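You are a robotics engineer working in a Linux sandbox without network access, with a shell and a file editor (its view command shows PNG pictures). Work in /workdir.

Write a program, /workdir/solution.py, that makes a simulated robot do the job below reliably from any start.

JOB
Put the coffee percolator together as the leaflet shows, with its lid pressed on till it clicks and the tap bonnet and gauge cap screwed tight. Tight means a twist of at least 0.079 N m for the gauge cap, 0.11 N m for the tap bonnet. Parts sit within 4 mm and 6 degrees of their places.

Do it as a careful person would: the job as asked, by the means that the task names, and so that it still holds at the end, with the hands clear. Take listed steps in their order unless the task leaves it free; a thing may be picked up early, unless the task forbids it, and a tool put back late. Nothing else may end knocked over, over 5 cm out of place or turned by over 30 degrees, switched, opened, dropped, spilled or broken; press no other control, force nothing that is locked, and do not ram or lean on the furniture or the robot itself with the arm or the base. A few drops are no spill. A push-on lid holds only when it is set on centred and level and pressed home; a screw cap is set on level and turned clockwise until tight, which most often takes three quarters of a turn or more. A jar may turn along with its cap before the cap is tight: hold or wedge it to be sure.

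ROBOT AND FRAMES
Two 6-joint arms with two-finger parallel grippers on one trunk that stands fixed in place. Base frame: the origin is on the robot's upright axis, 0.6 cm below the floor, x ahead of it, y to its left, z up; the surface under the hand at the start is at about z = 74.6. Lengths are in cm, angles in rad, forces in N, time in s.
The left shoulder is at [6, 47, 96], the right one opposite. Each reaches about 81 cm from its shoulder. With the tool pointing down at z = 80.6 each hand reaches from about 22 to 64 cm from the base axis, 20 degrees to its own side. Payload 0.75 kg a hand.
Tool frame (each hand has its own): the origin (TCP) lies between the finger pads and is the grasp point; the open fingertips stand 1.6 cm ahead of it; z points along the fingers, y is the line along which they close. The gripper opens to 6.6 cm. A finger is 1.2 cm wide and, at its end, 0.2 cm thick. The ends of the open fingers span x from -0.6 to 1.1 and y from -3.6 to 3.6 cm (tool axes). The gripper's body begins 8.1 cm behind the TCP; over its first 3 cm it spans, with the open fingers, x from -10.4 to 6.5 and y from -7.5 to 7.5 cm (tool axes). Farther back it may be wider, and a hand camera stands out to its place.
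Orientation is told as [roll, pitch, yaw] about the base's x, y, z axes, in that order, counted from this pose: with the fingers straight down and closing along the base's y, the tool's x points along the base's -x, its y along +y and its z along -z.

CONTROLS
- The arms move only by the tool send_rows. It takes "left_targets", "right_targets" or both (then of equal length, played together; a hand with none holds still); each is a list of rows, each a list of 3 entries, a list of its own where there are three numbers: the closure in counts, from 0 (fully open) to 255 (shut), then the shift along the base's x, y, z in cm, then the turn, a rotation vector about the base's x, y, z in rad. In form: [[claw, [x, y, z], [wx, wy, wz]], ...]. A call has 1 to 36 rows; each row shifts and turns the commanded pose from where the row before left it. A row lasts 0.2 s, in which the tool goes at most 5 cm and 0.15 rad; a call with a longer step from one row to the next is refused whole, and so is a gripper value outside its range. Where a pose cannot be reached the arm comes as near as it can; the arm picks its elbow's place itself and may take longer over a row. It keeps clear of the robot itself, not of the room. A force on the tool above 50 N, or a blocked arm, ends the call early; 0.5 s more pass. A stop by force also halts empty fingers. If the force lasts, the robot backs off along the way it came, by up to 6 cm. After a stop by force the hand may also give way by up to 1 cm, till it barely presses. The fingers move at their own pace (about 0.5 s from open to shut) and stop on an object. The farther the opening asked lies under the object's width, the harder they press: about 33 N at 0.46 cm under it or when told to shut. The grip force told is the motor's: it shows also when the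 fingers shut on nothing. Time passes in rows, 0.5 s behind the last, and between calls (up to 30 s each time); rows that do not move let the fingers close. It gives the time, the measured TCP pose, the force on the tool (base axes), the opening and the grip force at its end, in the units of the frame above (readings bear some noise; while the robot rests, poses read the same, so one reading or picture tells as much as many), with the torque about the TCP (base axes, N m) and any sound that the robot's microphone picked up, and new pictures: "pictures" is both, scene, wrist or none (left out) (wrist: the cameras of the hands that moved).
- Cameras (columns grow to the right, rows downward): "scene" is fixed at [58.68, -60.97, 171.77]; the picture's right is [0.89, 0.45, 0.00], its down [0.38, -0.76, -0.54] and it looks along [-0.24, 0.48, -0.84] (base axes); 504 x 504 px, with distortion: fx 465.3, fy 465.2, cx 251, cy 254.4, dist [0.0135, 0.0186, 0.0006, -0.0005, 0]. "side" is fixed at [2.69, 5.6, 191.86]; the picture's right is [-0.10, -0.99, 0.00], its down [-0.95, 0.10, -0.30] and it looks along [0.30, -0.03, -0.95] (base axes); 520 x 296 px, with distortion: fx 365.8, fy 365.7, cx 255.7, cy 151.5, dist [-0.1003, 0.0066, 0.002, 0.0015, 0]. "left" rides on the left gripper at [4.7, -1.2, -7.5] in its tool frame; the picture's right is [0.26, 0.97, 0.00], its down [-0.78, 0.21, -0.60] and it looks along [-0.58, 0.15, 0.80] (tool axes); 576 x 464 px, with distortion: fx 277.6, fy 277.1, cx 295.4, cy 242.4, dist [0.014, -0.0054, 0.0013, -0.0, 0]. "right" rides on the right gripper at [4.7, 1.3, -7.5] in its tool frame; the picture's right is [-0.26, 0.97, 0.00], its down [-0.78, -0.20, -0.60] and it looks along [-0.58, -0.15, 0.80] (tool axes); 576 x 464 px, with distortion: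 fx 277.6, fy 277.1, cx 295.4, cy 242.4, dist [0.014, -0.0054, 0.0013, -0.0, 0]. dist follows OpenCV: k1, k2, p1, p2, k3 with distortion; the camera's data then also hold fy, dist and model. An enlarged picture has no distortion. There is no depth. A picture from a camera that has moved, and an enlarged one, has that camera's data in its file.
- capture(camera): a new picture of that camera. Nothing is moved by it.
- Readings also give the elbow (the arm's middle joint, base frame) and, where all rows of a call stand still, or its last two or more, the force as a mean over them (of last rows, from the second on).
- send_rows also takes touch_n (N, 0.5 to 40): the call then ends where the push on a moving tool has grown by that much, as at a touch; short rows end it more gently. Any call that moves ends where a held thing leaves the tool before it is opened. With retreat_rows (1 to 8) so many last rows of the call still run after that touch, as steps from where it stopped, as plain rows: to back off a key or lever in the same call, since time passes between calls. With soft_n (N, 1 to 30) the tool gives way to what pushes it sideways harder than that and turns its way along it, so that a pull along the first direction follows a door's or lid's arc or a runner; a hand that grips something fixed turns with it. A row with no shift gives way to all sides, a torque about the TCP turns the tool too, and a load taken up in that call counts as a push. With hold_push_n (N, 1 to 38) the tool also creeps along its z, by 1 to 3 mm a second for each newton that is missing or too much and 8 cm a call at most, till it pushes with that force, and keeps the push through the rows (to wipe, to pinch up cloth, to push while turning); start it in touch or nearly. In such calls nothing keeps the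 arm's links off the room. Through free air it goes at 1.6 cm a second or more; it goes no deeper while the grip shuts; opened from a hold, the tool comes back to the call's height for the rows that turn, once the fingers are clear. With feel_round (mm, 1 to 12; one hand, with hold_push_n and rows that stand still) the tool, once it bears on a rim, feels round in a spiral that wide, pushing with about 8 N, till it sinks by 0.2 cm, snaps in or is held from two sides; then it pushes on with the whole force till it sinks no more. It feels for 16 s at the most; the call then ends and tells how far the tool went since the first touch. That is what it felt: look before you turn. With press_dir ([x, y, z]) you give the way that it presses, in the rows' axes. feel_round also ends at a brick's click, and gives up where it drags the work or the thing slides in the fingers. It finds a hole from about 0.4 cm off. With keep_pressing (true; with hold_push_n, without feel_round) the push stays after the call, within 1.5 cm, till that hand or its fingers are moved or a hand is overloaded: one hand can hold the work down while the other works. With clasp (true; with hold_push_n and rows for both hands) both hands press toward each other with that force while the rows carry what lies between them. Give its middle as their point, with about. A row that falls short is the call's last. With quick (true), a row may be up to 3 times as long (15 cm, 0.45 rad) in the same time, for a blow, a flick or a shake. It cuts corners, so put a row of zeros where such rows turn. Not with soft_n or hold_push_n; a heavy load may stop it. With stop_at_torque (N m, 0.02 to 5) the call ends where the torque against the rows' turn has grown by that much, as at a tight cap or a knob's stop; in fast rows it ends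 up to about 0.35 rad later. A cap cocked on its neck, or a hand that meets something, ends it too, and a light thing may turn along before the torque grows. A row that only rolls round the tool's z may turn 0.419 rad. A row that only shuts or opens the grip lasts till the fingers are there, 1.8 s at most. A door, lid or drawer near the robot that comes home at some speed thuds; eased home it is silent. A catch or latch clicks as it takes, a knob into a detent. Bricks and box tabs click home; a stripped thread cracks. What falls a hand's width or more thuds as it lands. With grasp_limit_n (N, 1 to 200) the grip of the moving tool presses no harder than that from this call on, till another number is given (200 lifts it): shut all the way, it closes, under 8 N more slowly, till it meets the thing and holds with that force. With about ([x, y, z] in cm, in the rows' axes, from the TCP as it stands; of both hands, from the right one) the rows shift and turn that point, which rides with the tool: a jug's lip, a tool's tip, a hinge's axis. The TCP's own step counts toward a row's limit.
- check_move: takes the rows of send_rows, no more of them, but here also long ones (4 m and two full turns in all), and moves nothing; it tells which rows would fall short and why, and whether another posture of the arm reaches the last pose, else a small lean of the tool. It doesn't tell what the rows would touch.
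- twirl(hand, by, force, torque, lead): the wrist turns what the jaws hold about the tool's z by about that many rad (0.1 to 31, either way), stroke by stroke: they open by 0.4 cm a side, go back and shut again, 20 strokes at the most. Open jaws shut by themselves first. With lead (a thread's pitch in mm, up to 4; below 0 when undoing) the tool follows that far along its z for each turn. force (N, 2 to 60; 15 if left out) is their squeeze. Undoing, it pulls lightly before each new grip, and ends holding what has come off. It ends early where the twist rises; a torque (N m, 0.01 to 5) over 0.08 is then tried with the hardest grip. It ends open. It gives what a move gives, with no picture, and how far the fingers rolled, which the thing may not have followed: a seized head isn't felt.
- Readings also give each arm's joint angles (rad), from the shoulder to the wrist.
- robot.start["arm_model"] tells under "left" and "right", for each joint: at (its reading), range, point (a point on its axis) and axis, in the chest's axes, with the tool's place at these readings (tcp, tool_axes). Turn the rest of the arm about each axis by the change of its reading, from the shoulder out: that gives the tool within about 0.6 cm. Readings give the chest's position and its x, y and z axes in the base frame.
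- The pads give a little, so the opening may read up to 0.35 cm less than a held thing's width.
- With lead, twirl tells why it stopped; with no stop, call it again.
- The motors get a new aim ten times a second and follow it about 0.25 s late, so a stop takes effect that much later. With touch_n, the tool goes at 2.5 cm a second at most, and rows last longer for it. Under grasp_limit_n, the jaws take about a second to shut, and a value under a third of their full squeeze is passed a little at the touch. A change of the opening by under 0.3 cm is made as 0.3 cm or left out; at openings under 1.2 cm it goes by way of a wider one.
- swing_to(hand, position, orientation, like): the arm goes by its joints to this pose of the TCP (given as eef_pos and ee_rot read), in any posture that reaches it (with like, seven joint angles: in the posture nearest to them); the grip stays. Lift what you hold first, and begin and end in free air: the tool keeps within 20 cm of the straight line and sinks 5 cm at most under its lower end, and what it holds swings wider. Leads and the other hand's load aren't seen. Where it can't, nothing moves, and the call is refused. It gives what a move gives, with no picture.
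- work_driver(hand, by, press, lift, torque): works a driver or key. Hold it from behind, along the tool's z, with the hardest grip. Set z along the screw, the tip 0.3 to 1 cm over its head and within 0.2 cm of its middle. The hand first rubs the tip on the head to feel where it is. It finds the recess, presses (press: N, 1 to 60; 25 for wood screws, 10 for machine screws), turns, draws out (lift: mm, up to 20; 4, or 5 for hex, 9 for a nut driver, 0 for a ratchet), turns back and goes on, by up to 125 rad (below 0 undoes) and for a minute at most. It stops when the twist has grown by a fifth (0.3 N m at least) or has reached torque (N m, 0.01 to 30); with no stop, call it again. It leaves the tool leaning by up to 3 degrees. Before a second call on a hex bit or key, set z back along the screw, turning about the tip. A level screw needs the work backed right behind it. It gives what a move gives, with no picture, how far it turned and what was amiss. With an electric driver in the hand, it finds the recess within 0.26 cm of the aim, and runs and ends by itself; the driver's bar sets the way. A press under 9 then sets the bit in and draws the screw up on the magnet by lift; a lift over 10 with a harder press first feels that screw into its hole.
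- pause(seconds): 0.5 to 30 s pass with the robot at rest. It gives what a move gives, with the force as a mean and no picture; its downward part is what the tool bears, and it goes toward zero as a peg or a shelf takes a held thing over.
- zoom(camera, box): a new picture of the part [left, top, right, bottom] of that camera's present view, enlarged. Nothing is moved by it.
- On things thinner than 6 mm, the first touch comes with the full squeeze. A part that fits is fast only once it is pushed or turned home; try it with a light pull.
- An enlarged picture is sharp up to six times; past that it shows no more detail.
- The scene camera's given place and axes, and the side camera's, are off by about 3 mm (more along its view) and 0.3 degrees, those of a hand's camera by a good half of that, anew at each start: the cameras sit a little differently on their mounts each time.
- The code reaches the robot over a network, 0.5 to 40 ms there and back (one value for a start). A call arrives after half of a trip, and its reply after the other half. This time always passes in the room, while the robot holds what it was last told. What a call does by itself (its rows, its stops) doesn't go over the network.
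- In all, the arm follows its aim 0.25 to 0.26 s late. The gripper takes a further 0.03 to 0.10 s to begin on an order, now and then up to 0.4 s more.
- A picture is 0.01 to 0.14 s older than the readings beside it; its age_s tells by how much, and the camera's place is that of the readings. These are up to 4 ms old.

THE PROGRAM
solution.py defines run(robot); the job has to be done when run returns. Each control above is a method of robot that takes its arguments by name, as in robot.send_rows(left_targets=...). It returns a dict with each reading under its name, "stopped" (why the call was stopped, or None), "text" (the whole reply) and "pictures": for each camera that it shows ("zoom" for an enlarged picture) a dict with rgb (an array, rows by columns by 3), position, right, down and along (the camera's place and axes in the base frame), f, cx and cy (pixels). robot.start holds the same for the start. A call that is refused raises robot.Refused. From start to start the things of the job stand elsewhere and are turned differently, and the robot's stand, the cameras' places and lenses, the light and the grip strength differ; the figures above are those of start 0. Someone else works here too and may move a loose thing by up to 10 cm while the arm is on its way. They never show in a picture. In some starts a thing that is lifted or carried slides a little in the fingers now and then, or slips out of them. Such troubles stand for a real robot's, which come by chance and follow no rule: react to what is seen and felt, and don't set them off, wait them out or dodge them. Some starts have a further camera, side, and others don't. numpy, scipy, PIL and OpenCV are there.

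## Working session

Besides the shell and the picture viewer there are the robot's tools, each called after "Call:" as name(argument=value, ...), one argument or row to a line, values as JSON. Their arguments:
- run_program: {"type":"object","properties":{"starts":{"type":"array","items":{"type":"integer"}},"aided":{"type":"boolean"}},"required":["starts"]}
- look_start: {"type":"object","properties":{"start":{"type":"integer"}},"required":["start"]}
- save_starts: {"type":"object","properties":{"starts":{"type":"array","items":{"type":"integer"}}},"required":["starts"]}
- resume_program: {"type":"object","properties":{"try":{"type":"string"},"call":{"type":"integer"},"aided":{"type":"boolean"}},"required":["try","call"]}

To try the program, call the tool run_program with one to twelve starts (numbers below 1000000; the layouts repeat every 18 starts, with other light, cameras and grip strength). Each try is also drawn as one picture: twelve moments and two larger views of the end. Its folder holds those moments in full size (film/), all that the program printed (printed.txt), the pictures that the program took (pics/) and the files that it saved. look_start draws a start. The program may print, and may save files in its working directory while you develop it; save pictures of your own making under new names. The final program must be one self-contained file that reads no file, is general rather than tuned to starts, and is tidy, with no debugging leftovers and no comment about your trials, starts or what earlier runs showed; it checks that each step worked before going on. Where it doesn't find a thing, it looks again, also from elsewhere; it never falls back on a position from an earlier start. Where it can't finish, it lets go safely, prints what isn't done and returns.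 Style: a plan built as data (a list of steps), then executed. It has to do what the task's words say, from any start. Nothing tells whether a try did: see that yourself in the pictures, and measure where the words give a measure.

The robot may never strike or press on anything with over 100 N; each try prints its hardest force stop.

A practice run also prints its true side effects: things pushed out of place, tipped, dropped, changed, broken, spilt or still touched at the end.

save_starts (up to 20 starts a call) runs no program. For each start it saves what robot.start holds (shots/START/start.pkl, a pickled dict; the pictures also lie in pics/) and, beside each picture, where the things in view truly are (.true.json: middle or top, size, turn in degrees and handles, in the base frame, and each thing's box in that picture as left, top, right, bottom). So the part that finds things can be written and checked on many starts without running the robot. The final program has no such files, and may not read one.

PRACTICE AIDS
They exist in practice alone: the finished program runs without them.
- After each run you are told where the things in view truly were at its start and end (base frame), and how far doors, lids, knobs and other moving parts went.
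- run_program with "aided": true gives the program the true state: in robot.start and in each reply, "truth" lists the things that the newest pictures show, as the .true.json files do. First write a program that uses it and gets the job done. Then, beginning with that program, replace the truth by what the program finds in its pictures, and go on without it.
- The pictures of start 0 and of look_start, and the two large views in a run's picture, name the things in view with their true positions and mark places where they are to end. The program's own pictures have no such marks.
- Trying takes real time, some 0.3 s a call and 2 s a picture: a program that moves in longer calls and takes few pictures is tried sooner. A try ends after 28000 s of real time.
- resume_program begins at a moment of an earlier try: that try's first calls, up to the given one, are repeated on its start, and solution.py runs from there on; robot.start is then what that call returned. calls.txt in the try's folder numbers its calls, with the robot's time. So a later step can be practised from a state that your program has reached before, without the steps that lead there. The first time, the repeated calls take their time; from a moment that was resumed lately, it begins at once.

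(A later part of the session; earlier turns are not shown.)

```bash
cd /workdir; ./o 048_start237 600 775 | cut -c1-190 | head -150
```

```text
 #600 urge sink F [2.09 2.7 0.75] [12.14 0.08 18.42] lag [-0.3 0.1 0.22]
 #601 urge sink F [2.71 2.99 0.93] [12.01 -0.04 17.98] lag [-0.21 0.02 0.37]
 #602 urge sink F [2.03 2.58 0.9 ] [12. -0.08 17.66] lag [-0.16 0. 0.39]
 #603 urge sink F [2.16 2.98 0.9 ] [11.99 -0.08 17.48] lag [-0.14 0. 0.27]
 #604 urge sink F [2.35 1.93 1.91] [11.99 -0.06 17.29] lag [-0.12 0.01 0.16]
 #605 urge sink F [1.27 1.25 1.63] [12.04 -0.04 17.09] lag [-0.1 0.05 0.06]
 #606 urge sink F [1.55 1.64 1.15] [12.04 -0.05 16.71] lag [-0.07 0.05 0.14]
 #607 urge sink F [1.8 1.69 1.13] [12. -0.04 16.44] lag [-0.07 0.03 0.11]
 #607 SUNK gauge tube to 16.44 aim 16.50 off [-0.04 0.01]
 #608 urge sink F [1.74 2.1 0.79] [12. -0.06 15.43] lag [-0.01 0.02 0.22]
 #609 urge sink F [2.48 2.6 0.59] [11.97 -0.05 14.56] lag [0. 0.02 0.19]
 #610 urge sink F [2.19 2.48 0.92] [11.95 -0. 13.73] lag [-0.02 0.03 0.12]
 #611 urge sink F [1.93 2.21 0.7 ] [11.96 0.03 13.08] lag [-0. 0.05 -0.13]
 #612 urge sink F [1.64 1.68 0.67] [11.9 0.09 12.35] lag [-0.05 0.05 -0.31]
 #613 urge sink F [2.03 2.83 1.43] [11.82 0.09 11.63] lag [-0.08 -0. -0.48]
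 #614 urge sink F [3.53 3.36 2.23] [11.75 0.05 10.95] lag [-0.11 -0.07 -0.71]
 #615 urge sink F [2.84 3.36 4.3 ] [11.72 0.07 10.31] lag [-0.15 -0.1 -0.96]
 #616 urge stir F [3.43 3.58 0.73] [11.84 0.03 10.17] lag [-0.12 -0.08 -0.83]
 #617 urge sink F [2.23 2.57 9.35] [11.72 0.07 9.97] lag [-0.21 -0.17 -1.41]
 #618 urge stir F [2.6 3.45 0.87] [11.9 -0.1 9.44] lag [-0.02 -0.13 -0.88]
 #619 urge sink F [2.96 3.22 2.42] [11.73 -0.06 9.05] lag [-0.07 -0.26 -1.22]
 #619 SUNK gauge tube to 9.05 aim 8.70 off [0.05 0.27]
 #621 glide let_go miss [-0.16 -0.16 -0.06] turn [-0.04 0.03 -0.01] F [0.03 0.5 -1.33] 
 #628 fit check_pot pot share 0.40 n 1525 d [0.09 -0.16 0. ] turn [0. 0. -1.44]
 #628 fit check_pot pot share 0.40 n 1525 d [0.09 -0.16 0. ] turn [0. 0. -1.45]
 #628 fit find_on_seat gauge tube share 0.55 n 274 d [0.23 0.33 1.01] turn [2.48 -1.99 -0. ]
 #628 fit find_on_seat gauge tube share 0.55 n 274 d [0.23 0.33 1.01] turn [2.49 -2.04 0. ]
 #628 fit find_on_seat gauge tube share 0.56 n 274 d [0.23 0.33 0.01] turn [2.48 -2. 0. ]
 #628 fit find_on_seat gauge tube share 0.55 n 274 d [0.24 0.33 0.01] turn [2.49 -2.05 0. ]
 #628 SEAT gauge tube [0.23 0.33 1.01] 3.2 true (array([11.84, 0.04, 9. ]), 4)
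Trouble while trying to slide the gauge tube into its sockets: the gauge tube doesn't sit in its place
 #628 state trouble
 FIND pot 0.24 at [40.45 0.45 84.89] tilt 0 off [0.68 0.1 0.09] next 0.00
 FIND pot 0.34 at [40.44 0.46 86.75] tilt 0 off [0.67 0.11 1.95] next 0.08
 FIND tube holder 0.58 at [45.87 -40.48 76.41] tilt 0 off [0.57 0.12 0.11] next 0.00
 FIND gauge cap 0.58 at [33.6 -39.49 75.97] tilt 0 off [0.6 0.11 0.07] next 0.02
 #649 state surveyed
 #656 fit check_pot pot share 0.38 n 1547 d [0.04 0. 0. ] turn [0. 0. -0.24]
 #656 fit check_pot pot share 0.38 n 1547 d [0.04 0. 0. ] turn [0. 0. -0.24]
 #656 fit find_on_seat gauge tube share 0.51 n 279 d [0.32 0.21 0.99] turn [1.85 -2.43 -0. ]
 #656 fit find_on_seat gauge tube share 0.51 n 279 d [0.32 0.23 0.99] turn [1.93 -2.45 -0. ]
 #656 fit find_on_seat gauge tube share 0.51 n 279 d [0.32 0.21 -0.01] turn [1.85 -2.43 0. ]
 #656 fit find_on_seat gauge tube share 0.51 n 279 d [0.32 0.23 -0.01] turn [1.92 -2.45 0. ]
 #656 SEAT gauge tube [0.32 0.21 0.99] 3.1 true (array([11.84, 0.04, 9. ]), 4)
 #659 settle tol 0.350 in 1: [0.05 -0.15 0.06]
 #661 settle tol 0.100 in 1: [0.03 -0.01 0.05]
 #663 hold right gauge tube pitch 0 opening 1.05 q [0.9 0.4 1.41 -0.01 1.29 0.29]
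 #664 urge sink F [-0.1 0.63 9.08] [11.66 0.16 8.87] lag [-0.17 -0.38 -0.99]
 #665 urge sink F [1.99 2.48 10.68] [11.64 0.16 8.87] lag [-0.25 -0.45 -1.32]
 #665 SUNK gauge tube to 8.87 aim 8.70 off [0.3 0.25]
 #667 glide let_go miss [0.08 0.03 -0.17] turn [-0.11 0.17 -0.11] F [0.17 0.27 -1.27] 
 #674 fit check_pot pot share 0.35 n 1344 d [-0.02 0.03 0. ] turn [0. 0. 0.24]
 #674 fit check_pot pot share 0.35 n 1344 d [-0.02 0.03 0. ] turn [0. 0. 0.24]
 #674 fit find_on_seat gauge tube share 0.50 n 334 d [0.32 0.36 0.88] turn [2.33 -2.57 0. ]
 #674 fit find_on_seat gauge tube share 0.51 n 293 d [0.55 0.56 0.91] turn [3.45 -3.85 0. ]
 #674 fit find_on_seat gauge tube share 0.50 n 334 d [0.32 0.36 -0.11] turn [2.31 -2.58 -0. ]
 #674 fit find_on_seat gauge tube share 0.51 n 293 d [0.55 0.57 -0.09] turn [3.49 -3.85 0. ]
 #674 SEAT gauge tube [0.32 0.36 0.89] 3.5 true (array([11.84, 0.04, 9. ]), 4)
Trouble while trying to slide the gauge tube into its sockets: the gauge tube doesn't sit in its place
 #674 state trouble
 FIND pot 0.23 at [40.41 0.47 84.89] tilt 0 off [0.64 0.12 0.09] next 0.00
 FIND pot 0.33 at [40.43 0.45 86.76] tilt 0 off [0.66 0.1 1.96] next 0.08
 FIND tube holder 0.56 at [45.86 -40.49 76.45] tilt 0 off [0.56 0.11 0.15] next 0.00
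 FIND gauge cap 0.57 at [33.62 -39.49 76. ] tilt 0 off [0.62 0.11 0.1 ] next 0.10
 #694 state surveyed
 #701 fit check_pot pot share 0.38 n 1582 d [0.06 0.03 0. ] turn [0. 0. -0.28]
 #701 fit check_pot pot share 0.38 n 1582 d [0.06 0.03 0. ] turn [0. 0. -0.28]
 #701 fit find_on_seat gauge tube share 0.51 n 280 d [0.33 0.28 0.99] turn [2.15 -2.59 0. ]
 #701 fit find_on_seat gauge tube share 0.56 n 280 d [0.35 0.36 0.91] turn [2.53 -2.65 0. ]
 #701 fit find_on_seat gauge tube share 0.51 n 280 d [0.33 0.27 -0. ] turn [2.14 -2.58 -0. ]
 #701 fit find_on_seat gauge tube share 0.52 n 282 d [0.34 0.29 -0. ] turn [2.24 -2.61 0. ]
 #701 SEAT gauge tube [0.33 0.27 1. ] 3.4 true (array([11.84, 0.04, 9. ]), 4)
 #704 settle tol 0.350 in 1: [-0.13 -0.08 -0.01]
 #708 settle tol 0.100 in 3: [0.06 0.07 -0.06]
 #710 hold right gauge tube pitch 0 opening 1.05 q [0.91 0.4 1.41 -0.02 1.28 -0.48]
 #711 urge sink F [0.19 -2.23 2.17] [11.65 0.23 8.94] lag [-0.25 0.07 -0.75]
 #712 urge sink F [0.91 -1.28 9.96] [11.66 0.25 8.93] lag [-0.37 0.01 -1.14]
 #712 SUNK gauge tube to 8.93 aim 8.70 off [0.37 0.2 ]
 #714 glide let_go miss [0.07 0.07 -0.14] turn [0.02 -0.1 -0.06] F [-0.07 -0.19 -1.24] 
 #721 fit check_pot pot share 0.40 n 1441 d [-0.03 0.02 0. ] turn [0. 0. 0.07]
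 #721 fit check_pot pot share 0.40 n 1441 d [-0.03 0.02 0. ] turn [0. 0. 0.07]
 #721 fit find_on_seat gauge tube share 0.46 n 270 d [0.32 0.37 0.81] turn [2.45 -1.85 0. ]
 #721 fit find_on_seat gauge tube share 0.46 n 270 d [0.32 0.37 0.81] turn [2.48 -1.88 -0. ]
 #721 fit find_on_seat gauge tube share 0.47 n 278 d [-0.12 0.16 -0.08] turn [1.48 -0.06 -0. ]
 #721 fit find_on_seat gauge tube share 0.53 n 269 d [0.27 0.34 -0.08] turn [2.48 -2.2 0. ]
 #721 SEAT gauge tube [-0.12 0.16 0.92] 1.5 true (array([11.84, 0.04, 9. ]), 4)
Trouble while trying to slide the gauge tube into its sockets: the gauge tube doesn't sit in its place
 #721 state trouble
 FIND pot 0.25 at [40.41 0.46 84.91] tilt 0 off [0.64 0.11 0.11] next 0.00
 FIND pot 0.31 at [40.42 0.45 86.75] tilt 0 off [0.66 0.1 1.95] next 0.07
 FIND tube holder 0.58 at [45.88 -40.48 76.39] tilt 0 off [0.58 0.12 0.09] next 0.00
 FIND gauge cap 0.55 at [33.61 -39.49 75.96] tilt 0 off [0.61 0.11 0.06] next 0.03
 #742 state surveyed
 #749 fit check_pot pot share 0.36 n 1030 d [0.03 0.06 0. ] turn [0. 0. -0.05]
 #749 fit check_pot pot share 0.36 n 1030 d [0.03 0.06 0. ] turn [0. 0. -0.06]
 #749 fit find_on_seat gauge tube share 0.57 n 319 d [0.32 0.35 0.88] turn [2.67 -2.27 -0. ]
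 #749 fit find_on_seat gauge tube share 0.48 n 289 d [0.87 0.07 0.89] turn [1.15 -5.29 -0. ]
 #749 fit find_on_seat gauge tube share 0.57 n 317 d [0.32 0.35 -0.11] turn [2.66 -2.28 0. ]
 #749 fit find_on_seat gauge tube share 0.56 n 317 d [0.32 0.35 -0.11] turn [2.67 -2.28 -0. ]
 #749 SEAT gauge tube [0.32 0.35 0.89] 3.5 true (array([11.84, 0.04, 9. ]), 4)
 #752 settle tol 0.350 in 1: [-0.07 -0.03 -0.09]
 #756 settle tol 0.100 in 3: [0.08 -0.02 -0.06]
 #758 hold right gauge tube pitch 0 opening 1.03 q [0.89 0.37 1.45 0. 1.26 2.38]
 #759 urge sink F [-1.06 -1.31 1.96] [11.59 0.14 8.83] lag [0.02 -0.19 -0.62]
 #760 urge sink F [0.25 0.45 5.12] [11.57 0.15 8.76] lag [-0.07 -0.29 -0.83]
 #761 urge sink F [1.22 1.56 2.01] [11.57 0.15 8.75] lag [-0.17 -0.4 -1.03]
 #762 urge sink F [2.49 2.51 3.98] [11.59 0.14 8.72] lag [-0.27 -0.49 -1.2 ]
 #762 SUNK gauge tube to 8.72 aim 8.70 off [0.3 0.31]
 #764 glide let_go miss [0.04 0.14 0. ] turn [0.04 0.17 0.3 ] F [0.22 0.32 -1.29] 
 #771 fit check_pot pot share 0.38 n 924 d [0.1 -0. 0. ] turn [0. 0. 0.04]
 #771 fit check_pot pot share 0.38 n 924 d [0.1 -0. 0. ] turn [0. 0. 0.04]
 #771 fit find_on_seat gauge tube share 0.51 n 281 d [-0.05 -0.04 -0.03] turn [-0.16 0.16 -0. ]
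 #771 fit find_on_seat gauge tube share 0.51 n 281 d [-0.05 -0.04 -0.03] turn [-0.16 0.16 -0. ]
 #771 fit find_on_seat gauge tube share 0.30 n 252 d [-0.23 -0.16 0.01] turn [-1.51 1.52 0. ]
 #771 fit find_on_seat gauge tube share 0.41 n 270 d [0.03 -0.03 -0.9 ] turn [-0.2 -0.25 -0. ]
 #771 SEAT gauge tube [-0.05 -0.04 -0.03] 0.2 true (array([11.97, -0.01, 8. ]), 0)
Done: slide the gauge tube into its sockets.
== #771 step 9 screw the gauge cap tight cpu 465 mem 332 07:30
```

```bash
cd /workdir; cat parts/h_skills.py
```

```text
# --------------------------------------------------------------------------- taking hold and letting go

def outline_points(thing):
    return carry(thing.pose, thing.shape.points)


def held(arm):
    return Thing(arm.load.shape, arm.pose @ arm.load.pose)


def has_lost_load(arm):
    return arm.opening < arm.load.grip.width - 0.6


def tool_at(arm, pose, height):
    """The pose of the tool with the held part so high above a pose."""
    return shifted(pose, height * Z) @ inverse(arm.load.pose)


def height_over(arm, pose):
    return held(arm).place[2] - pose[2, 3]


def adapted_grasp(shop, plan, thing):
    """The tool's pose for a planned grasp of the thing as it is seen now.

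    It turns along with the thing as far as there is room, and keeps the fingertips off the table.
    """
    wanted, planned = (each.pose @ plan.grasp @ frame(PAD) for each in (thing, plan.thing))
    poses, points = frame(wanted[:3, 3], between(wanted, planned, (0, 0.5, 1))[:, :3, :3]) @ frame(-PAD), shop.riding_points(plan.arm)
    table = min(outline_points(thing)[:, 2].min(), shop.table + 0.4)
    poses = shifted(poses, np.outer(np.maximum(table + 0.3 - carry(poses, points)[..., 2].min(-1), 0), Z))
    usable = np.isfinite(strain(plan.arm, poses, points, shop.obstacles(thing.shape), table, 0.0))
    if not usable.any():
        raise Trouble(f"there is no room to take hold of the {thing.shape.name}")
    return poses[usable][0]


def take_hold(shop, plan):
    """Closes the hand on a thing, making sure on the way in that it is still there."""
    arm, thing, grip = plan.arm, plan.thing, plan.grip
    others, views = shop.obstacles(thing.shape), []
    arm.set_opening(grip.width + grip.gape)
    arm.tried.append(thing.pose @ plan.grasp)
    shop.travel(arm, backed(thing.pose @ plan.grasp, APPROACH))
    for back in (APPROACH, 2.5, 0.0):
        if views:
            shop.settle(arm, backed(adapted_grasp(shop, plan, thing), back), PAD, 0.1 + 0.1 * back)
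        views.append(shop.look(arm, outline_points(thing)))
        thing = fit(plan.thing, views, resting_leeway(thing, 0.3, 0.03), others).thing
        shown = fit(thing, views[-1:], JUST_THERE, others)
        if shown.expected > 20 and shown.share < 0.75 * thing.shape.sure:
            shop.doubted.append(thing)
            raise Trouble(f"the {thing.shape.name} is no longer where it was seen")
    close_on(shop, arm, thing, grip)


def close_on(shop, arm, thing, grip):
    """Shuts the fingers on the thing between them, which they centre and square."""
    pose = inverse(arm.pose) @ thing.pose
    shop.grip(arm, 0)
    if abs(arm.opening - grip.width + 0.15) > 0.45:
        shop.doubted.append(thing)
        raise Trouble(f"the fingers close to {arm.opening:.1f} cm, which is not the {thing.shape.name}'s width")
    held_at = carry(pose, np.array([grip.place]))[0]
    square = turn_onto(pose[:3, 2], unit(pose[:3, 2] * [1, 0, 1]))
    arm.load = Load(thing.shape, grip, frame(held_at * [1, 0, 1], square) @ frame(-held_at) @ pose)


def pick_up(shop, plan):
    arm = plan.arm
    take_hold(shop, plan)
    arm.load.taken_from, arm.load.taken_with = held(arm).pose, arm.pose
    del shop.things[plan.thing.shape]
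    shop.glide(arm, shifted(arm.pose, 4 * Z), pace=0.7, rest=2)
    check_load(shop, arm)


def check_load(shop, arm):
    """Finds how the part sits between the fingers now; a black one shows less clearly against them."""
    load, part = arm.load, held(arm)
    if has_lost_load(arm):
        raise Trouble(f"the {load.shape.name} has left the fingers")
    view = shop.look(arm, outline_points(part))
    pads = view.tool @ frame(carry(load.pose, np.array([load.grip.place]))[0])
    firm, slid = Leeway((0.08, 0.03, 0.05), (0.01, 0.02, 0), pads), Leeway((0.3, 0.03, 0.45), (0.01, 0.12, 0), pads)
    result = fit_firmly(part, [view], firm, slid)
    if result.share < load.shape.sure * (0.75 if load.shape.colour == "black" else 1):
        raise Trouble(f"the {load.shape.name} doesn't show between the fingers")
    load.pose = inverse(view.tool) @ result.thing.pose


def sink(shop, arm, pose, aim, enough, stride, stir=0.15):
    """Lowers the held part to a height over a pose, step by step, while the wrist keeps its foot in line.

    Where it bears on something before it is low enough, it is stirred under that light touch to find its way.
    """
    foot, radii, behind, gain = arm.load.pose[:3, 3], [stir, 2 * stir], 0.0, 0.9
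    reach = max(norm((arm.pose[:3, 3] - arm.shoulder)[:2]), 40)
    while (height := height_over(arm, pose)) > aim:
        step, touch = 0, 0.011 * reach + 0.6 * (arm.force[2] < 3)
        if behind < touch:
            step = min(stride, height - aim + 0.15, stride + touch - 0.2 - behind)
            lower = arm.solve(shifted(arm.pose, -step * Z))
            steered = arm.nudged(lower, foot, gain * (pose[:3, 3] - held(arm).place))
            shop.urge(arm, np.linspace(0, steered - arm.joints, 3 + int(step / 0.3))[1:])
        elif radii and height > enough:
            shop.stir(arm, foot, radii.pop(0))
        else:
            break
        behind, gain = max(behind + step - height + height_over(arm, pose), 0), 0.5
    return height


def let_go(shop, arm, rise=4.0):
    shop.grip(arm, arm.load.grip.width + arm.load.grip.berth)
    arm.load = None
    shop.glide(arm, shifted(arm.pose, rise * Z), pace=0.7, rest=2)


def best_turn(shop, arm, load, goal, drop, wound_up=False):
    """The goal of a held part, turned about its axis as suits the arm best."""
    goals = goal @ TURNS
    poses = goals @ inverse(load.pose)
    cost = placing_strain(arm, load.grip, poses, (0, drop, drop / 2), shop.obstacles(load.shape), shop.table, 0.0)
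    if not np.isfinite(cost.min()):
        raise Trouble(f"the {load.shape.name} can't be put down the way it sits in the fingers")
    return goals[np.argmin(cost + 10 * np.abs(poses[:, 2, 1]) + wound_up * arm.solve(poses)[:, 5])]


def set_down(shop, arm, pose):
    shop.travel(arm, tool_at(arm, pose, 4.5))
    check_load(shop, arm)
    shop.settle(arm, tool_at(arm, pose, 3.2), arm.load.pose[:3, 3], 0.15)
    shop.glide(arm, tool_at(arm, pose, 1.0), pace=0.4, rest=2)
    sink(shop, arm, pose, -0.4, np.inf, 0.4)
    shop.things[arm.load.shape] = Thing(arm.load.shape, frame([*held(arm).place[:2], pose[2, 3]], pose[:3, :3]))
    let_go(shop, arm)


def put_back(shop, arm):
    """Returns the held part to where it was taken from; if it sits askew in the fingers, by touch alone."""
    load = arm.load
    try:
        check_load(shop, arm)
        goal = best_turn(shop, arm, load, load.taken_from, 4.5)
    except Trouble:
        load.pose = inverse(load.taken_with) @ load.taken_from
        shop.travel(arm, tool_at(arm, load.taken_from, 3 + load.shape.radius))
        sink(shop, arm, load.taken_from, 0.3, np.inf, 0.6)
        let_go(shop, arm)
    else:
        set_down(shop, arm, goal)


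def withdraw(shop, arm):
    """Opens a hand and takes it out of the way."""
    shop.grip(arm, arm.opening + 1.2 * (arm.squeeze > 2))
    arm.load = None
    for way in (-APPROACH * arm.pose[:3, 2], 5 * Z, 5 * Z):
        q = arm.solve(shifted(arm.pose, np.linspace(0, way, 6)))
        room = clearance(arm, q, shop.riding_points(arm), shop.obstacles())
        if arm.margin(q[-1]) > 0 and room.min() > min(room[0] - 0.3, 0.3):
            shop.play({arm: q[1:]})
    shop.park(arm)


def free_hands(shop):
    """Puts back what is being carried and withdraws both hands."""
    for arm in shop.arms:
        if arm.load and arm.load.taken_from is not None and not has_lost_load(arm):
            put_back(shop, arm)
        if shop.things and not is_parked(arm):
            withdraw(shop, arm)


# --------------------------------------------------------------------------- bringing things within reach

def shortfall(shop, seat, poses):
    """By how much the seat of the pot in these poses and its part are beyond the easy reach of one arm.

    Any lack of room for a hand that turns over a screw neck adds to it.
    """
    def beyond(places, arm, reach):
        return np.maximum(norm((places - arm.shoulder)[..., :2]) - reach, 0)

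    seats, part = carry(poses, seat.x * X[None])[..., 0, :], shop.things[seat.part].middle
    costs = [(beyond(seats, arm, 52 if seat.x else 58), beyond(part, arm, 54)) for arm in shop.arms]
    lack = np.min([to_seat + to_part for to_seat, to_part in costs], axis=0) - min(to_part for _, to_part in costs)
    if seat.twist:
        sweep = 6.5 * heading(np.arange(0, math.tau, 0.7)) + (seat.depth + 15) * Z
        lack += 2.5 * (FAR - distance_to(shop.fixtures(), seats[..., None, :] + sweep).min(-1))
    return lack


def loose_things(shop):
    return [thing for thing in shop.things.values() if thing.shape.grips and thing is not shop.pot]


def is_in_the_way(thing, route):
    gaps = thing.distance(carry(route, np.r_[POT_WALL, POT_FITTINGS])).min(1)
    return gaps.min() < min(0.5, gaps[0]) or crowding(route[-1], thing) > max(4, crowding(route[0], thing))


def plan_slide(shop, shortfalls):
    """The route for the pot, with its first leg and the grip for that, or None if the pot stays put.

    If no hand gets far by that grip, routes without it are tried.
    """
    grips = [grip for grip in POT.grips if grip is not TAP_GRIP or BONNET not in shop.fitted]
    fixed = shop.fixtures() + [thing for thing in shop.things.values() if not thing.shape.grips]
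    best, farthest = None, 1
    while grips and farthest < 4:
        route, leads = pot_route(shop.arms, shop.pot, grips, shop.bench, fixed, loose_things(shop), shortfalls)
        if not leads:
            break
        leg = route[:1 + np.cumprod([grip is leads[0] for grip in leads]).sum()]
        staying = [thing for thing in loose_things(shop) if not is_in_the_way(thing, route)]
        count = plan_drag(shop.arms, leg, leads[0], shop.on_pot(), fixed + staying, shop.table)[1]
        if count == len(leg):
            return route, leg, leads[0]
        if count > farthest:
            best, farthest = (route, leg, leads[0]), count
        grips.remove(leads[0])
    return best


def slide_pot(shop, seat, room=0.0, urgency=0.7):
    """Slides the pot to where this seat, and if possible the later ones, are easy to reach, with room round the part.

    For each grasp the route is planned anew and cleared.
    """
    def all_shortfalls(poses):
        return 3 * crowding(poses, shop.things[seat.part], room) + sum(
            (urgency if other is seat else 0.15) * shortfall(shop, other, poses) for other in SEATS if other.part in shop.things)

    for _ in range(5):
        if not (slide := plan_slide(shop, all_shortfalls)):
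            return
        route, leg, grip = slide
        for thing in loose_things(shop):
            for plan, goal in itertools.islice(stopovers(shop, thing, route), int(is_in_the_way(thing, route))):
                move_on_table(shop, plan, goal)
        plan, count = plan_drag(shop.arms, leg, grip, shop.on_pot(), shop.obstacles(POT, *shop.fitted), shop.table)
        if plan.arm:
            drag_pot(shop, plan, leg[:count])
        if count == len(route) and norm(shop.pot.place - route[-1, :3, 3]) < 3:
            return


def lead_pot(shop, arm, poses):
    """Leads the hand that holds the pot through stretches of poses, and backs off if the pot jams or tips.

    The soft arm leans into the drag that it feels. It also bears some of the pot's weight, since bearing down would
    jam that; most at a handle, which is high enough to tip it otherwise.
    """
    wanted, most = (2.5, 30) if arm.load.grip is TAP_GRIP else (5.5, 18)
    level, easy, lift, drag = arm.pose[2, 3], arm.pose, wanted, np.zeros(3)
    for stretch in poses:
        shop.play({arm: arm.solve(stretch) + arm.leaning(PAD, lift * Z - 0.7 * drag)}, touching=True)
        rise, drag = arm.pose[2, 3] - level, arm.force * [1, 1, 0]
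        if abs(rise) > 1.8 or norm(drag) > most:
            return shop.glide(arm, easy, pace=0.5, touching=True)
        if abs(rise) < 1 and norm(drag) < 0.6 * most:
            easy = arm.pose
        lift = np.clip(lift + 0.5 * (wanted + arm.force[2]) - 4 * max(rise - 0.6, 0), wanted - 2, wanted + 4)


def drag_pot(shop, plan, route):
    """Takes the pot through these poses with one grasp, and looks where it has ended."""
    arm = plan.arm
    take_hold(shop, plan)
    poses = stretches(route)
    poses[..., 2, 3] = (arm.pose @ inverse(plan.grasp) @ frame(plan.grip.place))[2, 3] - plan.grip.place[2]
    lead_pot(shop, arm, poses @ plan.grasp)
    reached = held(arm).pose
    shop.things[POT] = Thing(POT, frame([*reached[:2, 3], shop.pot.place[2]], about(Z, bearing(reached[:3, 0]))))
    let_go(shop, arm)
    shop.glide(arm, backed(arm.pose, 2), rest=3)
    check_swivel(shop, [shop.look(arm)], plan.grip.place)


def check_swivel(shop, views, place):
    """Finds how far the pot has swivelled about the place at which it was held."""
    pivot = carry(shop.pot.pose, np.array([place]))[0]
    leeway = Leeway((0.3, 0.3, 0), (0, 0, 0.07), frame(pivot))
    results = [fit(moved(shop.pot, pivot, turn * np.eye(6)[5]), views, leeway, shop.obstacles(POT))
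               for turn in np.linspace(-0.9, 0.9, 9)]
    shop.things[POT] = max(results, key=lambda result: result.share * (result.expected + 1) ** 0.25).thing
    check_pot(shop, views, 0.3)


def check_pot(shop, views, shift, rise=0.0):
    narrow, wide = (Leeway((far, far, rise), (0, 0, far / 15)) for far in (shift, 0.8))
    result = fit_firmly(shop.pot, views, narrow, wide, shop.obstacles(POT))
    if result.share < POT.sure:
        raise Trouble("the pot is no longer where it was seen")
    shop.things[POT] = result.thing


def plan_fetch(shop, thing, seat):
    """The best way to take a part from where it is straight to its seat."""
    others = shop.obstacles(thing.shape)
    ways = pickings(shop.arms, thing, thing.shape.grips, others, shop.table, on_axis=bool(seat.twist))
    return plan_carry(ways, shop.pot.pose @ frame((seat.x, 0, seat.depth)), seat.over - seat.depth, others, shop.table)


def ways_to_shift(shop, thing):
    grips = thing.shape.grips + thing.shape.spare_grips
    narrow = [replace(grip, gape=0.9) for grip in grips]
    return pickings(shop.arms, thing, grips + narrow, shop.obstacles(thing.shape), shop.table)


def stopovers(shop, thing, route):
    """Ways to stand a part, or else to lay it, on a free spot off the pot's route, each with the part as it is then."""
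    shape, others, ways = thing.shape, shop.obstacles(thing.shape), ways_to_shift(shop, thing)
    spots = free_spots(thing, shop.arms, shop.bench, others + [Thing(POT, pose) for pose in route[:0:-3]])
    rests = sorted((rest for rest in shape.rests if rest.steady), key=lambda rest: rest.tilt)
    for rest, spot in itertools.product(rests, spots):
        goals = [resting(shape, rest, spot, yaw) for yaw in np.arange(0, 360 if rest.tilt else 1, 30) * DEG]
        options = [(plan_carry(ways, goal.pose, 4.5, others, shop.table), goal) for goal in goals
< truncated lines 324-388 >
...ther side."""
    view, things = shop.look(arm), shop.obstacles()
    offsets = np.stack(np.meshgrid(np.arange(-14, 15, 2.0), np.arange(-14, 15, 2.0), (0, 3, 7)), -1).reshape(-1, 3)
    poses = shifted(near, offsets)
    poses = poses[arm.margin(arm.solve(poses)) > 0.05]
    poses = poses[clearance(arm, arm.solve(poses), shop.riding_points(arm), things) > 1.3]
    if not len(poses):
        raise Trouble("there is no room to look at the seat")
    worth, rays = [], []
    for pose in poses:
        eye = (pose @ arm.mount)[:3, 3]
        pixels, depth = view.project(carry(view.tool @ inverse(pose), points))
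        shown = view.shows(pixels) * np.exp(-norm((pixels - view.centre) / view.size) ** 2)
        for thing in [shop.pot, *(Thing(load.shape, pose @ arm.load.pose) for load in view.loads)]:
            shown *= ~thing.hides(eye, points)
        rays.append(unit(points.mean(0) - eye))
        worth.append(shown.mean() / (norm(points - eye).mean() + 0.3 * norm(pose[:3, 3] - arm.pose[:3, 3])))
    chosen = [np.argmax(worth)]
    while len(chosen) < count:
        worth = worth * np.minimum(angle_between(np.array(rays), rays[chosen[-1]]), 0.7)
        chosen.append(np.argmax(worth))
    return poses[chosen]


def look_round(shop, arm, near, points, count):
    """A whole and an enlarged view of the points from each of so many sides."""
    views = []
    for pose in vantage_poses(shop, arm, near, points, count):
        shop.travel(arm, pose)
        views += [shop.look(arm), shop.look(arm, points)]
    return views


def sight_seat(shop, arm, seat, near, count):
    measure_seat(shop, seat, look_round(shop, arm, near, carry(shop.pot.pose, seat.marks), count), 0.2, 0.08 * (count - 1))


def glance_at_seat(shop, arm, seat, near):
    """Looks at the seat past a large part; of the pot this shows only enough to tell whether it has been moved."""
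    measured = shop.pot
    sight_seat(shop, arm, seat, near, 1)
    if norm(shop.pot.place - measured.place) < 0.5:
        shop.things[POT] = measured


def measure_seat(shop, seat, views, shift, rise):
    """Finds just where the pot is, or the stem in it if the part goes onto that."""
    if seat.on is POT:
        return check_pot(shop, views, shift, rise)
    stem = Thing(STEM, shop.pot.pose @ shop.fitted[STEM])
    result = fit(stem, views, Leeway((shift, shift, rise)), shop.obstacles(STEM))
    if result.share < SURE:
        raise Trouble("the stem doesn't stand where it did")
    shop.fitted[STEM] = inverse(shop.pot.pose) @ result.thing.pose


def seat_foot(shop, seat):
    """Where the seat's axis meets the table."""
    return shop.pot.pose @ frame(shop.fitted[STEM][:3, 3] - FLOOR * Z if seat.on is STEM else seat.x * X)


def seat_axis(shop, arm, load, seat):
    """The foot of the seat's axis, turned as the load shall be."""
    goal = best_turn(shop, arm, load, shifted(seat_foot(shop, seat), seat.depth * Z), seat.over - seat.depth, bool(seat.twist))
    return shifted(goal, -seat.depth * Z)


def part_at(shop, seat, height):
    return Thing(seat.part, shifted(seat_foot(shop, seat), height * Z))


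def find_on_seat(shop, arm, seat, near):
    """Looks for the part on its seat from two sides; returns it as it sits there, or None."""
    points = outline_points(part_at(shop, seat, seat.home))
    points = points[points[:, 2] > points[:, 2].max() - max(2.2, 2 * seat.part.radius)]
    shop.fitted[seat.part] = frame((seat.x, 0, seat.home))
    views = look_round(shop, arm, near, points[::1 + len(points) // 60], 2)
    if seat.x:
        check_pot(shop, views, 0.3)
    others = shop.obstacles(seat.part)
    leeways = [Leeway((0.25, 0.25, 0.3), (tilt, tilt, 0.15 * bool(seat.part.period)), frame(points.mean(0))) for tilt in (0.03, 0.1)]
    result = max((fit_firmly(best_spin(part_at(shop, seat, seat.home + higher), views, others), views, *leeways, others)
                  for higher in (0, 1.0)), key=lambda result: result.share)
    if result.share < seat.part.sure or (seat.part.colour and not has_its_colour(result.thing, views)):
        del shop.fitted[seat.part]
        return None
    shop.things.pop(seat.part, None)
    return result.thing


def is_engaged(shop, seat, part):
    return part.place[2] < part_at(shop, seat, seat.engaged).place[2] and angle_between(part.axis, Z) < 6 * DEG


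def is_home(shop, seat, part):
    return is_engaged(shop, seat, part) and -0.7 < part.place[2] - part_at(shop, seat, seat.home).place[2] < 0.4


# --------------------------------------------------------------------------- putting parts on their seats

STROKE_END = JOINT_HIGH[5] - 0.65
RISING_TWIST = 0.12  # N m
SETTING_PUSH = 5.0  # N


def line_up(shop, arm, seat):
    """Holds the part over its seat and measures both; returns the seat's axis."""
    axis = seat_axis(shop, arm, arm.load, seat)
    hides_seat = seat.part.radius > 5
    if hides_seat:
        glance_at_seat(shop, arm, seat, tool_at(arm, axis, seat.over))
    shop.travel(arm, tool_at(arm, axis, seat.over))
    check_load(shop, arm)
    if not hides_seat:
        measure_seat(shop, seat, [shop.look(arm), shop.look(arm, carry(shop.pot.pose, seat.marks))], 0.08, 0)
    return frame(seat_foot(shop, seat)[:3, 3], axis[:3, :3])


def engage(shop, arm, seat):
    """Brings the held part into the mouth of its seat; returns the seat's axis."""
    shop.has_clicked = False
    for _ in range(4):
        axis = line_up(shop, arm, seat)
        shop.glide(arm, tool_at(arm, axis, seat.mouth + min(seat.hover - 0.3, 2.9)), pace=0.6, rest=2)
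        shop.glide(arm, shifted(arm.pose, -0.7 * Z), rest=2)
        if (takes_thread if seat.twist else slips_in)(shop, arm, seat, axis):
            arm.load.taken_from = None
            return axis
        lift_off(shop, arm, seat, axis)
    raise Trouble(f"the {seat.part.name} doesn't go into its seat")


def slips_in(shop, arm, seat, axis):
    return sink(shop, arm, axis, seat.inside, seat.inside + 0.35, 0.3, seat.stir) < seat.inside + 0.55


def takes_thread(shop, arm, seat, axis):
    """Sets the part on its neck under a light push and gives it a first turn; returns whether it is in the thread.

    While it rides on the rim it is led round the axis, for as it turns it slides easily and drops in.
    In the thread it ends lower than the thread's start and lower than where it first touched.
    """
    foot, angle, touched = arm.load.pose[:3, 3], arm.motors[5], 0.0
    height = sink(shop, arm, axis, seat.mouth + 0.3, seat.mouth + 0.6, 0.3)
    for _ in range(24):
        touches, turned = arm.force[2] > 2, abs(arm.motors[5] - angle)
        touched = max(touched, touches * min(height, seat.mouth))
        aim = axis[:3, 3] + 0.11 * math.sqrt(turned) * heading(6 * turned)
        steer = arm.nudged(arm.joints, foot, 0.8 * (height > seat.depth - 0.05) * (aim - held(arm).place)) - arm.joints
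        press = arm.leaning(foot, np.clip(arm.force[2] - SETTING_PUSH, -4, 2) * Z)
        turn = min(STROKE_END - arm.motors[5], 0.4 * touches) * np.eye(6)[5]
        shop.urge(arm, np.linspace(0, steer + press + turn, 6)[1:], stop_at_torque=RISING_TWIST)
        height = height_over(arm, axis)
        if arm.motors[5] > STROKE_END - 0.1 or arm.twist > 2 * RISING_TWIST:
            break
    return height < (touched + seat.depth) / 2 - 0.07 or resists_undoing(shop, arm, angle)


def resists_undoing(shop, arm, angle):
    """Eases the part off its neck and turns the wrist back past that angle, which a part in the thread resists."""
    shop.glide(arm, shifted(arm.pose, 0.3 * Z), rest=2)
    return shop.roll(arm, angle - 0.17 - arm.motors[5], stop_at_torque=RISING_TWIST)


def lift_off(shop, arm, seat, axis):
    shop.glide(arm, shifted(arm.pose, (seat.over - height_over(arm, axis)) * Z), pace=0.6, rest=2)
    check_load(shop, arm)


def lower(shop, arm, seat, axis):
    """Leads the engaged part down as far as the hand has room."""
    heights = np.arange(seat.depth, seat.home - 0.01, -0.1)
    q = arm.solve(np.array([tool_at(arm, axis, height) for height in heights]))
    room = clearance(arm, q, hand_points(arm, arm.load.grip.width + arm.load.grip.berth), [shop.pot])
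    lowest = heights[max(np.cumprod((room > 0.8) & (arm.margin(q) > 0)).sum() - 1, 0)]
    sink(shop, arm, axis, lowest - 0.1, lowest + 0.3, 0.9)


def work_in(shop, arm, seat, axis):
    """Wiggles a part that sits tight down into its seat, under a push that is too light to upset the pot."""
    foot = arm.load.pose[:3, 3]
    for _ in range(8):
        shop.stir(arm, foot, 0.35)
        if height_over(arm, axis) > seat.home:
            shop.push(arm, foot, 1.2)
    shop.relax(arm)


def press_home(shop, arm, seat, axis):
    """Pushes the held lid down harder and harder till it clicks."""
    knob, pushed = carry(arm.load.pose, np.array([arm.load.grip.place]))[0], 0
    while not pushed or not shop.has_clicked and pushed < 52 and arm.force[2] < 42:
        shop.push(arm, knob, 4)
        pushed += 4
    shop.push(arm, knob, -pushed)
    if not shop.has_clicked:
        raise Trouble("the lid doesn't click")


def follow_neck(shop, seat, part):
    """Notes how the pot has been drawn along by the part on one of its necks."""
    neck = frame([*part.place[:2], shop.pot.place[2]], about(Z, bearing(part.place - shop.pot.place)))
    shop.things[POT] = Thing(POT, neck @ frame(-seat.x * X))


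def face_pot(shop, arm, seat):
    """Rolls the hand over a neck till its camera faces the pot, and finds how far that has turned along."""
    q = arm.joints
    q[5] = np.clip(wrap(q[5] + bearing(arm.pose[:3, 0]) - bearing(shop.pot.pose[:3, 0])), -2.7, 2.7)
    shop.swing({arm: q}, rest=3)
    check_swivel(shop, [shop.look(arm)], seat.x * X)


def regrip(shop, arm, seat, height):
    """Lets go of a screwed part whose foot is at that height, winds the wrist back over it and takes hold again."""
    load, part = arm.load, held(arm)
    part.pose = frame([*part.place[:2], shop.pot.place[2] + height], about(Z, bearing(part.pose[:3, 0])))
    rise = part.shape.height - load.grip.place[2] + 1.2
    let_go(shop, arm, rise)
    step = (part.shape.period or 10) * DEG
    wound_back = bearing(arm.pose[:3, 1]) - 90 * DEG + arm.motors[5] - JOINT_LOW[5] - 0.1

    def grasp_on(thing):
        turn = wound_back - (wound_back - bearing(thing.pose[:3, 0])) % step
        pads = thing.place + (load.grip.place[2] + seat.depth - height) * Z
        return frame(pads, about(Z, turn) @ FINGERS_DOWN) @ frame(-PAD * Z)

    shop.swing({arm: arm.solve(shifted(grasp_on(part), rise * Z))}, rest=3)
    views = [shop.look(arm, outline_points(part))]
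    leeways = [Leeway((far, far, 0.04), (0, 0, 0.1 * bool(part.shape.period))) for far in (0.2, 0.5)]
    result = max((fit_firmly(guess, views, *leeways) for guess in (part, best_spin(part, views, []))), key=lambda result: result.share)
    if result.share < part.shape.sure:
        raise Trouble(f"the {part.shape.name} doesn't show on its neck")
    follow_neck(shop, seat, result.thing)
    if abs(arm.solve(grasp_on(result.thing))[5] - arm.joints[5]) > 0.3:
        shop.swing({arm: arm.solve(shifted(grasp_on(result.thing), rise * Z))})
    shop.settle(arm, grasp_on(result.thing), PAD * Z, 0.1)
    close_on(shop, arm, result.thing, load.grip)


def pull_tight(shop, arm, seat):
    """Twists on in small steps for as long as the part resists; returns whether it is tight.

    Where the twist stays level, the pot turns along.
    """
    twists = []
    for _ in range(24):
        shop.roll(arm, 0.03)
        twists = twists[-6:] + [arm.twist - WRIST_FRICTION]
        if twists[-1] > 1.5 * seat.twist + 0.09:
            return True
        if len(twists) == 7 and np.median(twists) < 0.03:
            return False
    if np.median(twists) < (1.15 if shop.pot_slips else 1.5) * seat.twist:
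        shop.pot_slips = True
        raise Trouble(f"the pot turns along before the {seat.part.name} is surely tight")
    return True


def screw_down(shop, arm, seat, axis):
    """Turns the held part clockwise, stroke by stroke, till it is tight."""
    start, turned = min(height_over(arm, axis), seat.depth), 0
    while turned < 5 * math.tau:
        before = arm.motors[5]
        for _ in range(4):
            stroke = STROKE_END - arm.motors[5]
            if stroke > 0.2 and shop.roll(arm, stroke, stop_at_torque=RISING_TWIST) and pull_tight(shop, arm, seat):
                return follow_neck(shop, seat, held(arm))
        turned += max(arm.motors[5] - before, 2)
        regrip(shop, arm, seat, max(start - THREAD_PITCH * turned / math.tau, seat.home))
        shop.push(arm, PAD * Z, 2)
    raise Trouble(f"the {seat.part.name} turns without getting tight")


def screw_tight(shop, arm, seat, axis):
    """Screws the held part down; if the pot has turned along too easily before, the other hand holds it meanwhile."""
    if not shop.pot_slips:
        return screw_down(shop, arm, seat, axis)
    place, helper = arm.pose[:3, 3], shop.other(arm)
    shop.things[BUSY_ARM] = Thing(BUSY_ARM, frame(place, about(Z, bearing(arm.shoulder - place))))
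    try:
        for plan in pickings([helper], shop.pot, POT.grips, shop.obstacles(POT), shop.table)[:1]:
            take_hold(shop, plan)
        screw_down(shop, arm, seat, axis)
    finally:
        withdraw(shop, helper)
        del shop.things[BUSY_ARM]


def put_on(shop, seat, finish):
    """Brings a part to its seat, finishes it there in the given way, and makes sure by sight that it is home.

    After a trouble the part may be on its seat already; then it is taken hold of there, and set on anew if it is askew.
    """
    part = None
    if seat.part in shop.brought and (plan := plan_fetch(shop, part_at(shop, seat, seat.depth), seat)).arm:
        part = find_on_seat(shop, plan.arm, seat, shifted(plan.thing.pose @ plan.grasp, 4 * Z))
    if part and finish is lower and is_home(shop, seat, part):
        return
    if part:
        plan = plan_fetch(shop, part, seat)
        if not (arm := plan.arm):
            raise Trouble(f"no hand can take hold of the {seat.part.name} on its seat")
        take_hold(shop, plan)
        axis = frame(seat_foot(shop, seat)[:3, 3], about(Z, bearing(held(arm).pose[:3, 0])))
        if not is_engaged(shop, seat, part):
            del shop.fitted[seat.part]
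            arm.load = replace(shop.brought[seat.part], pose=arm.load.pose)
            lift_off(shop, arm, seat, axis)
            axis = engage(shop, arm, seat)
    else:
        arm = fetch(shop, seat)
        shop.brought[seat.part] = replace(arm.load)
        axis = engage(shop, arm, seat)
    finish(shop, arm, seat, axis)
    below_rim = 0 if seat.x else shop.pot.place[2] + POT.height - arm.pose[2, 3]
    let_go(shop, arm, 4 + max(below_rim, 0))
    if seat.twist:
        face_pot(shop, arm, seat)
    part = find_on_seat(shop, arm, seat, arm.pose)
    if not part or not is_home(shop, seat, part):
        raise Trouble(f"the {seat.part.name} doesn't sit in its place")
```

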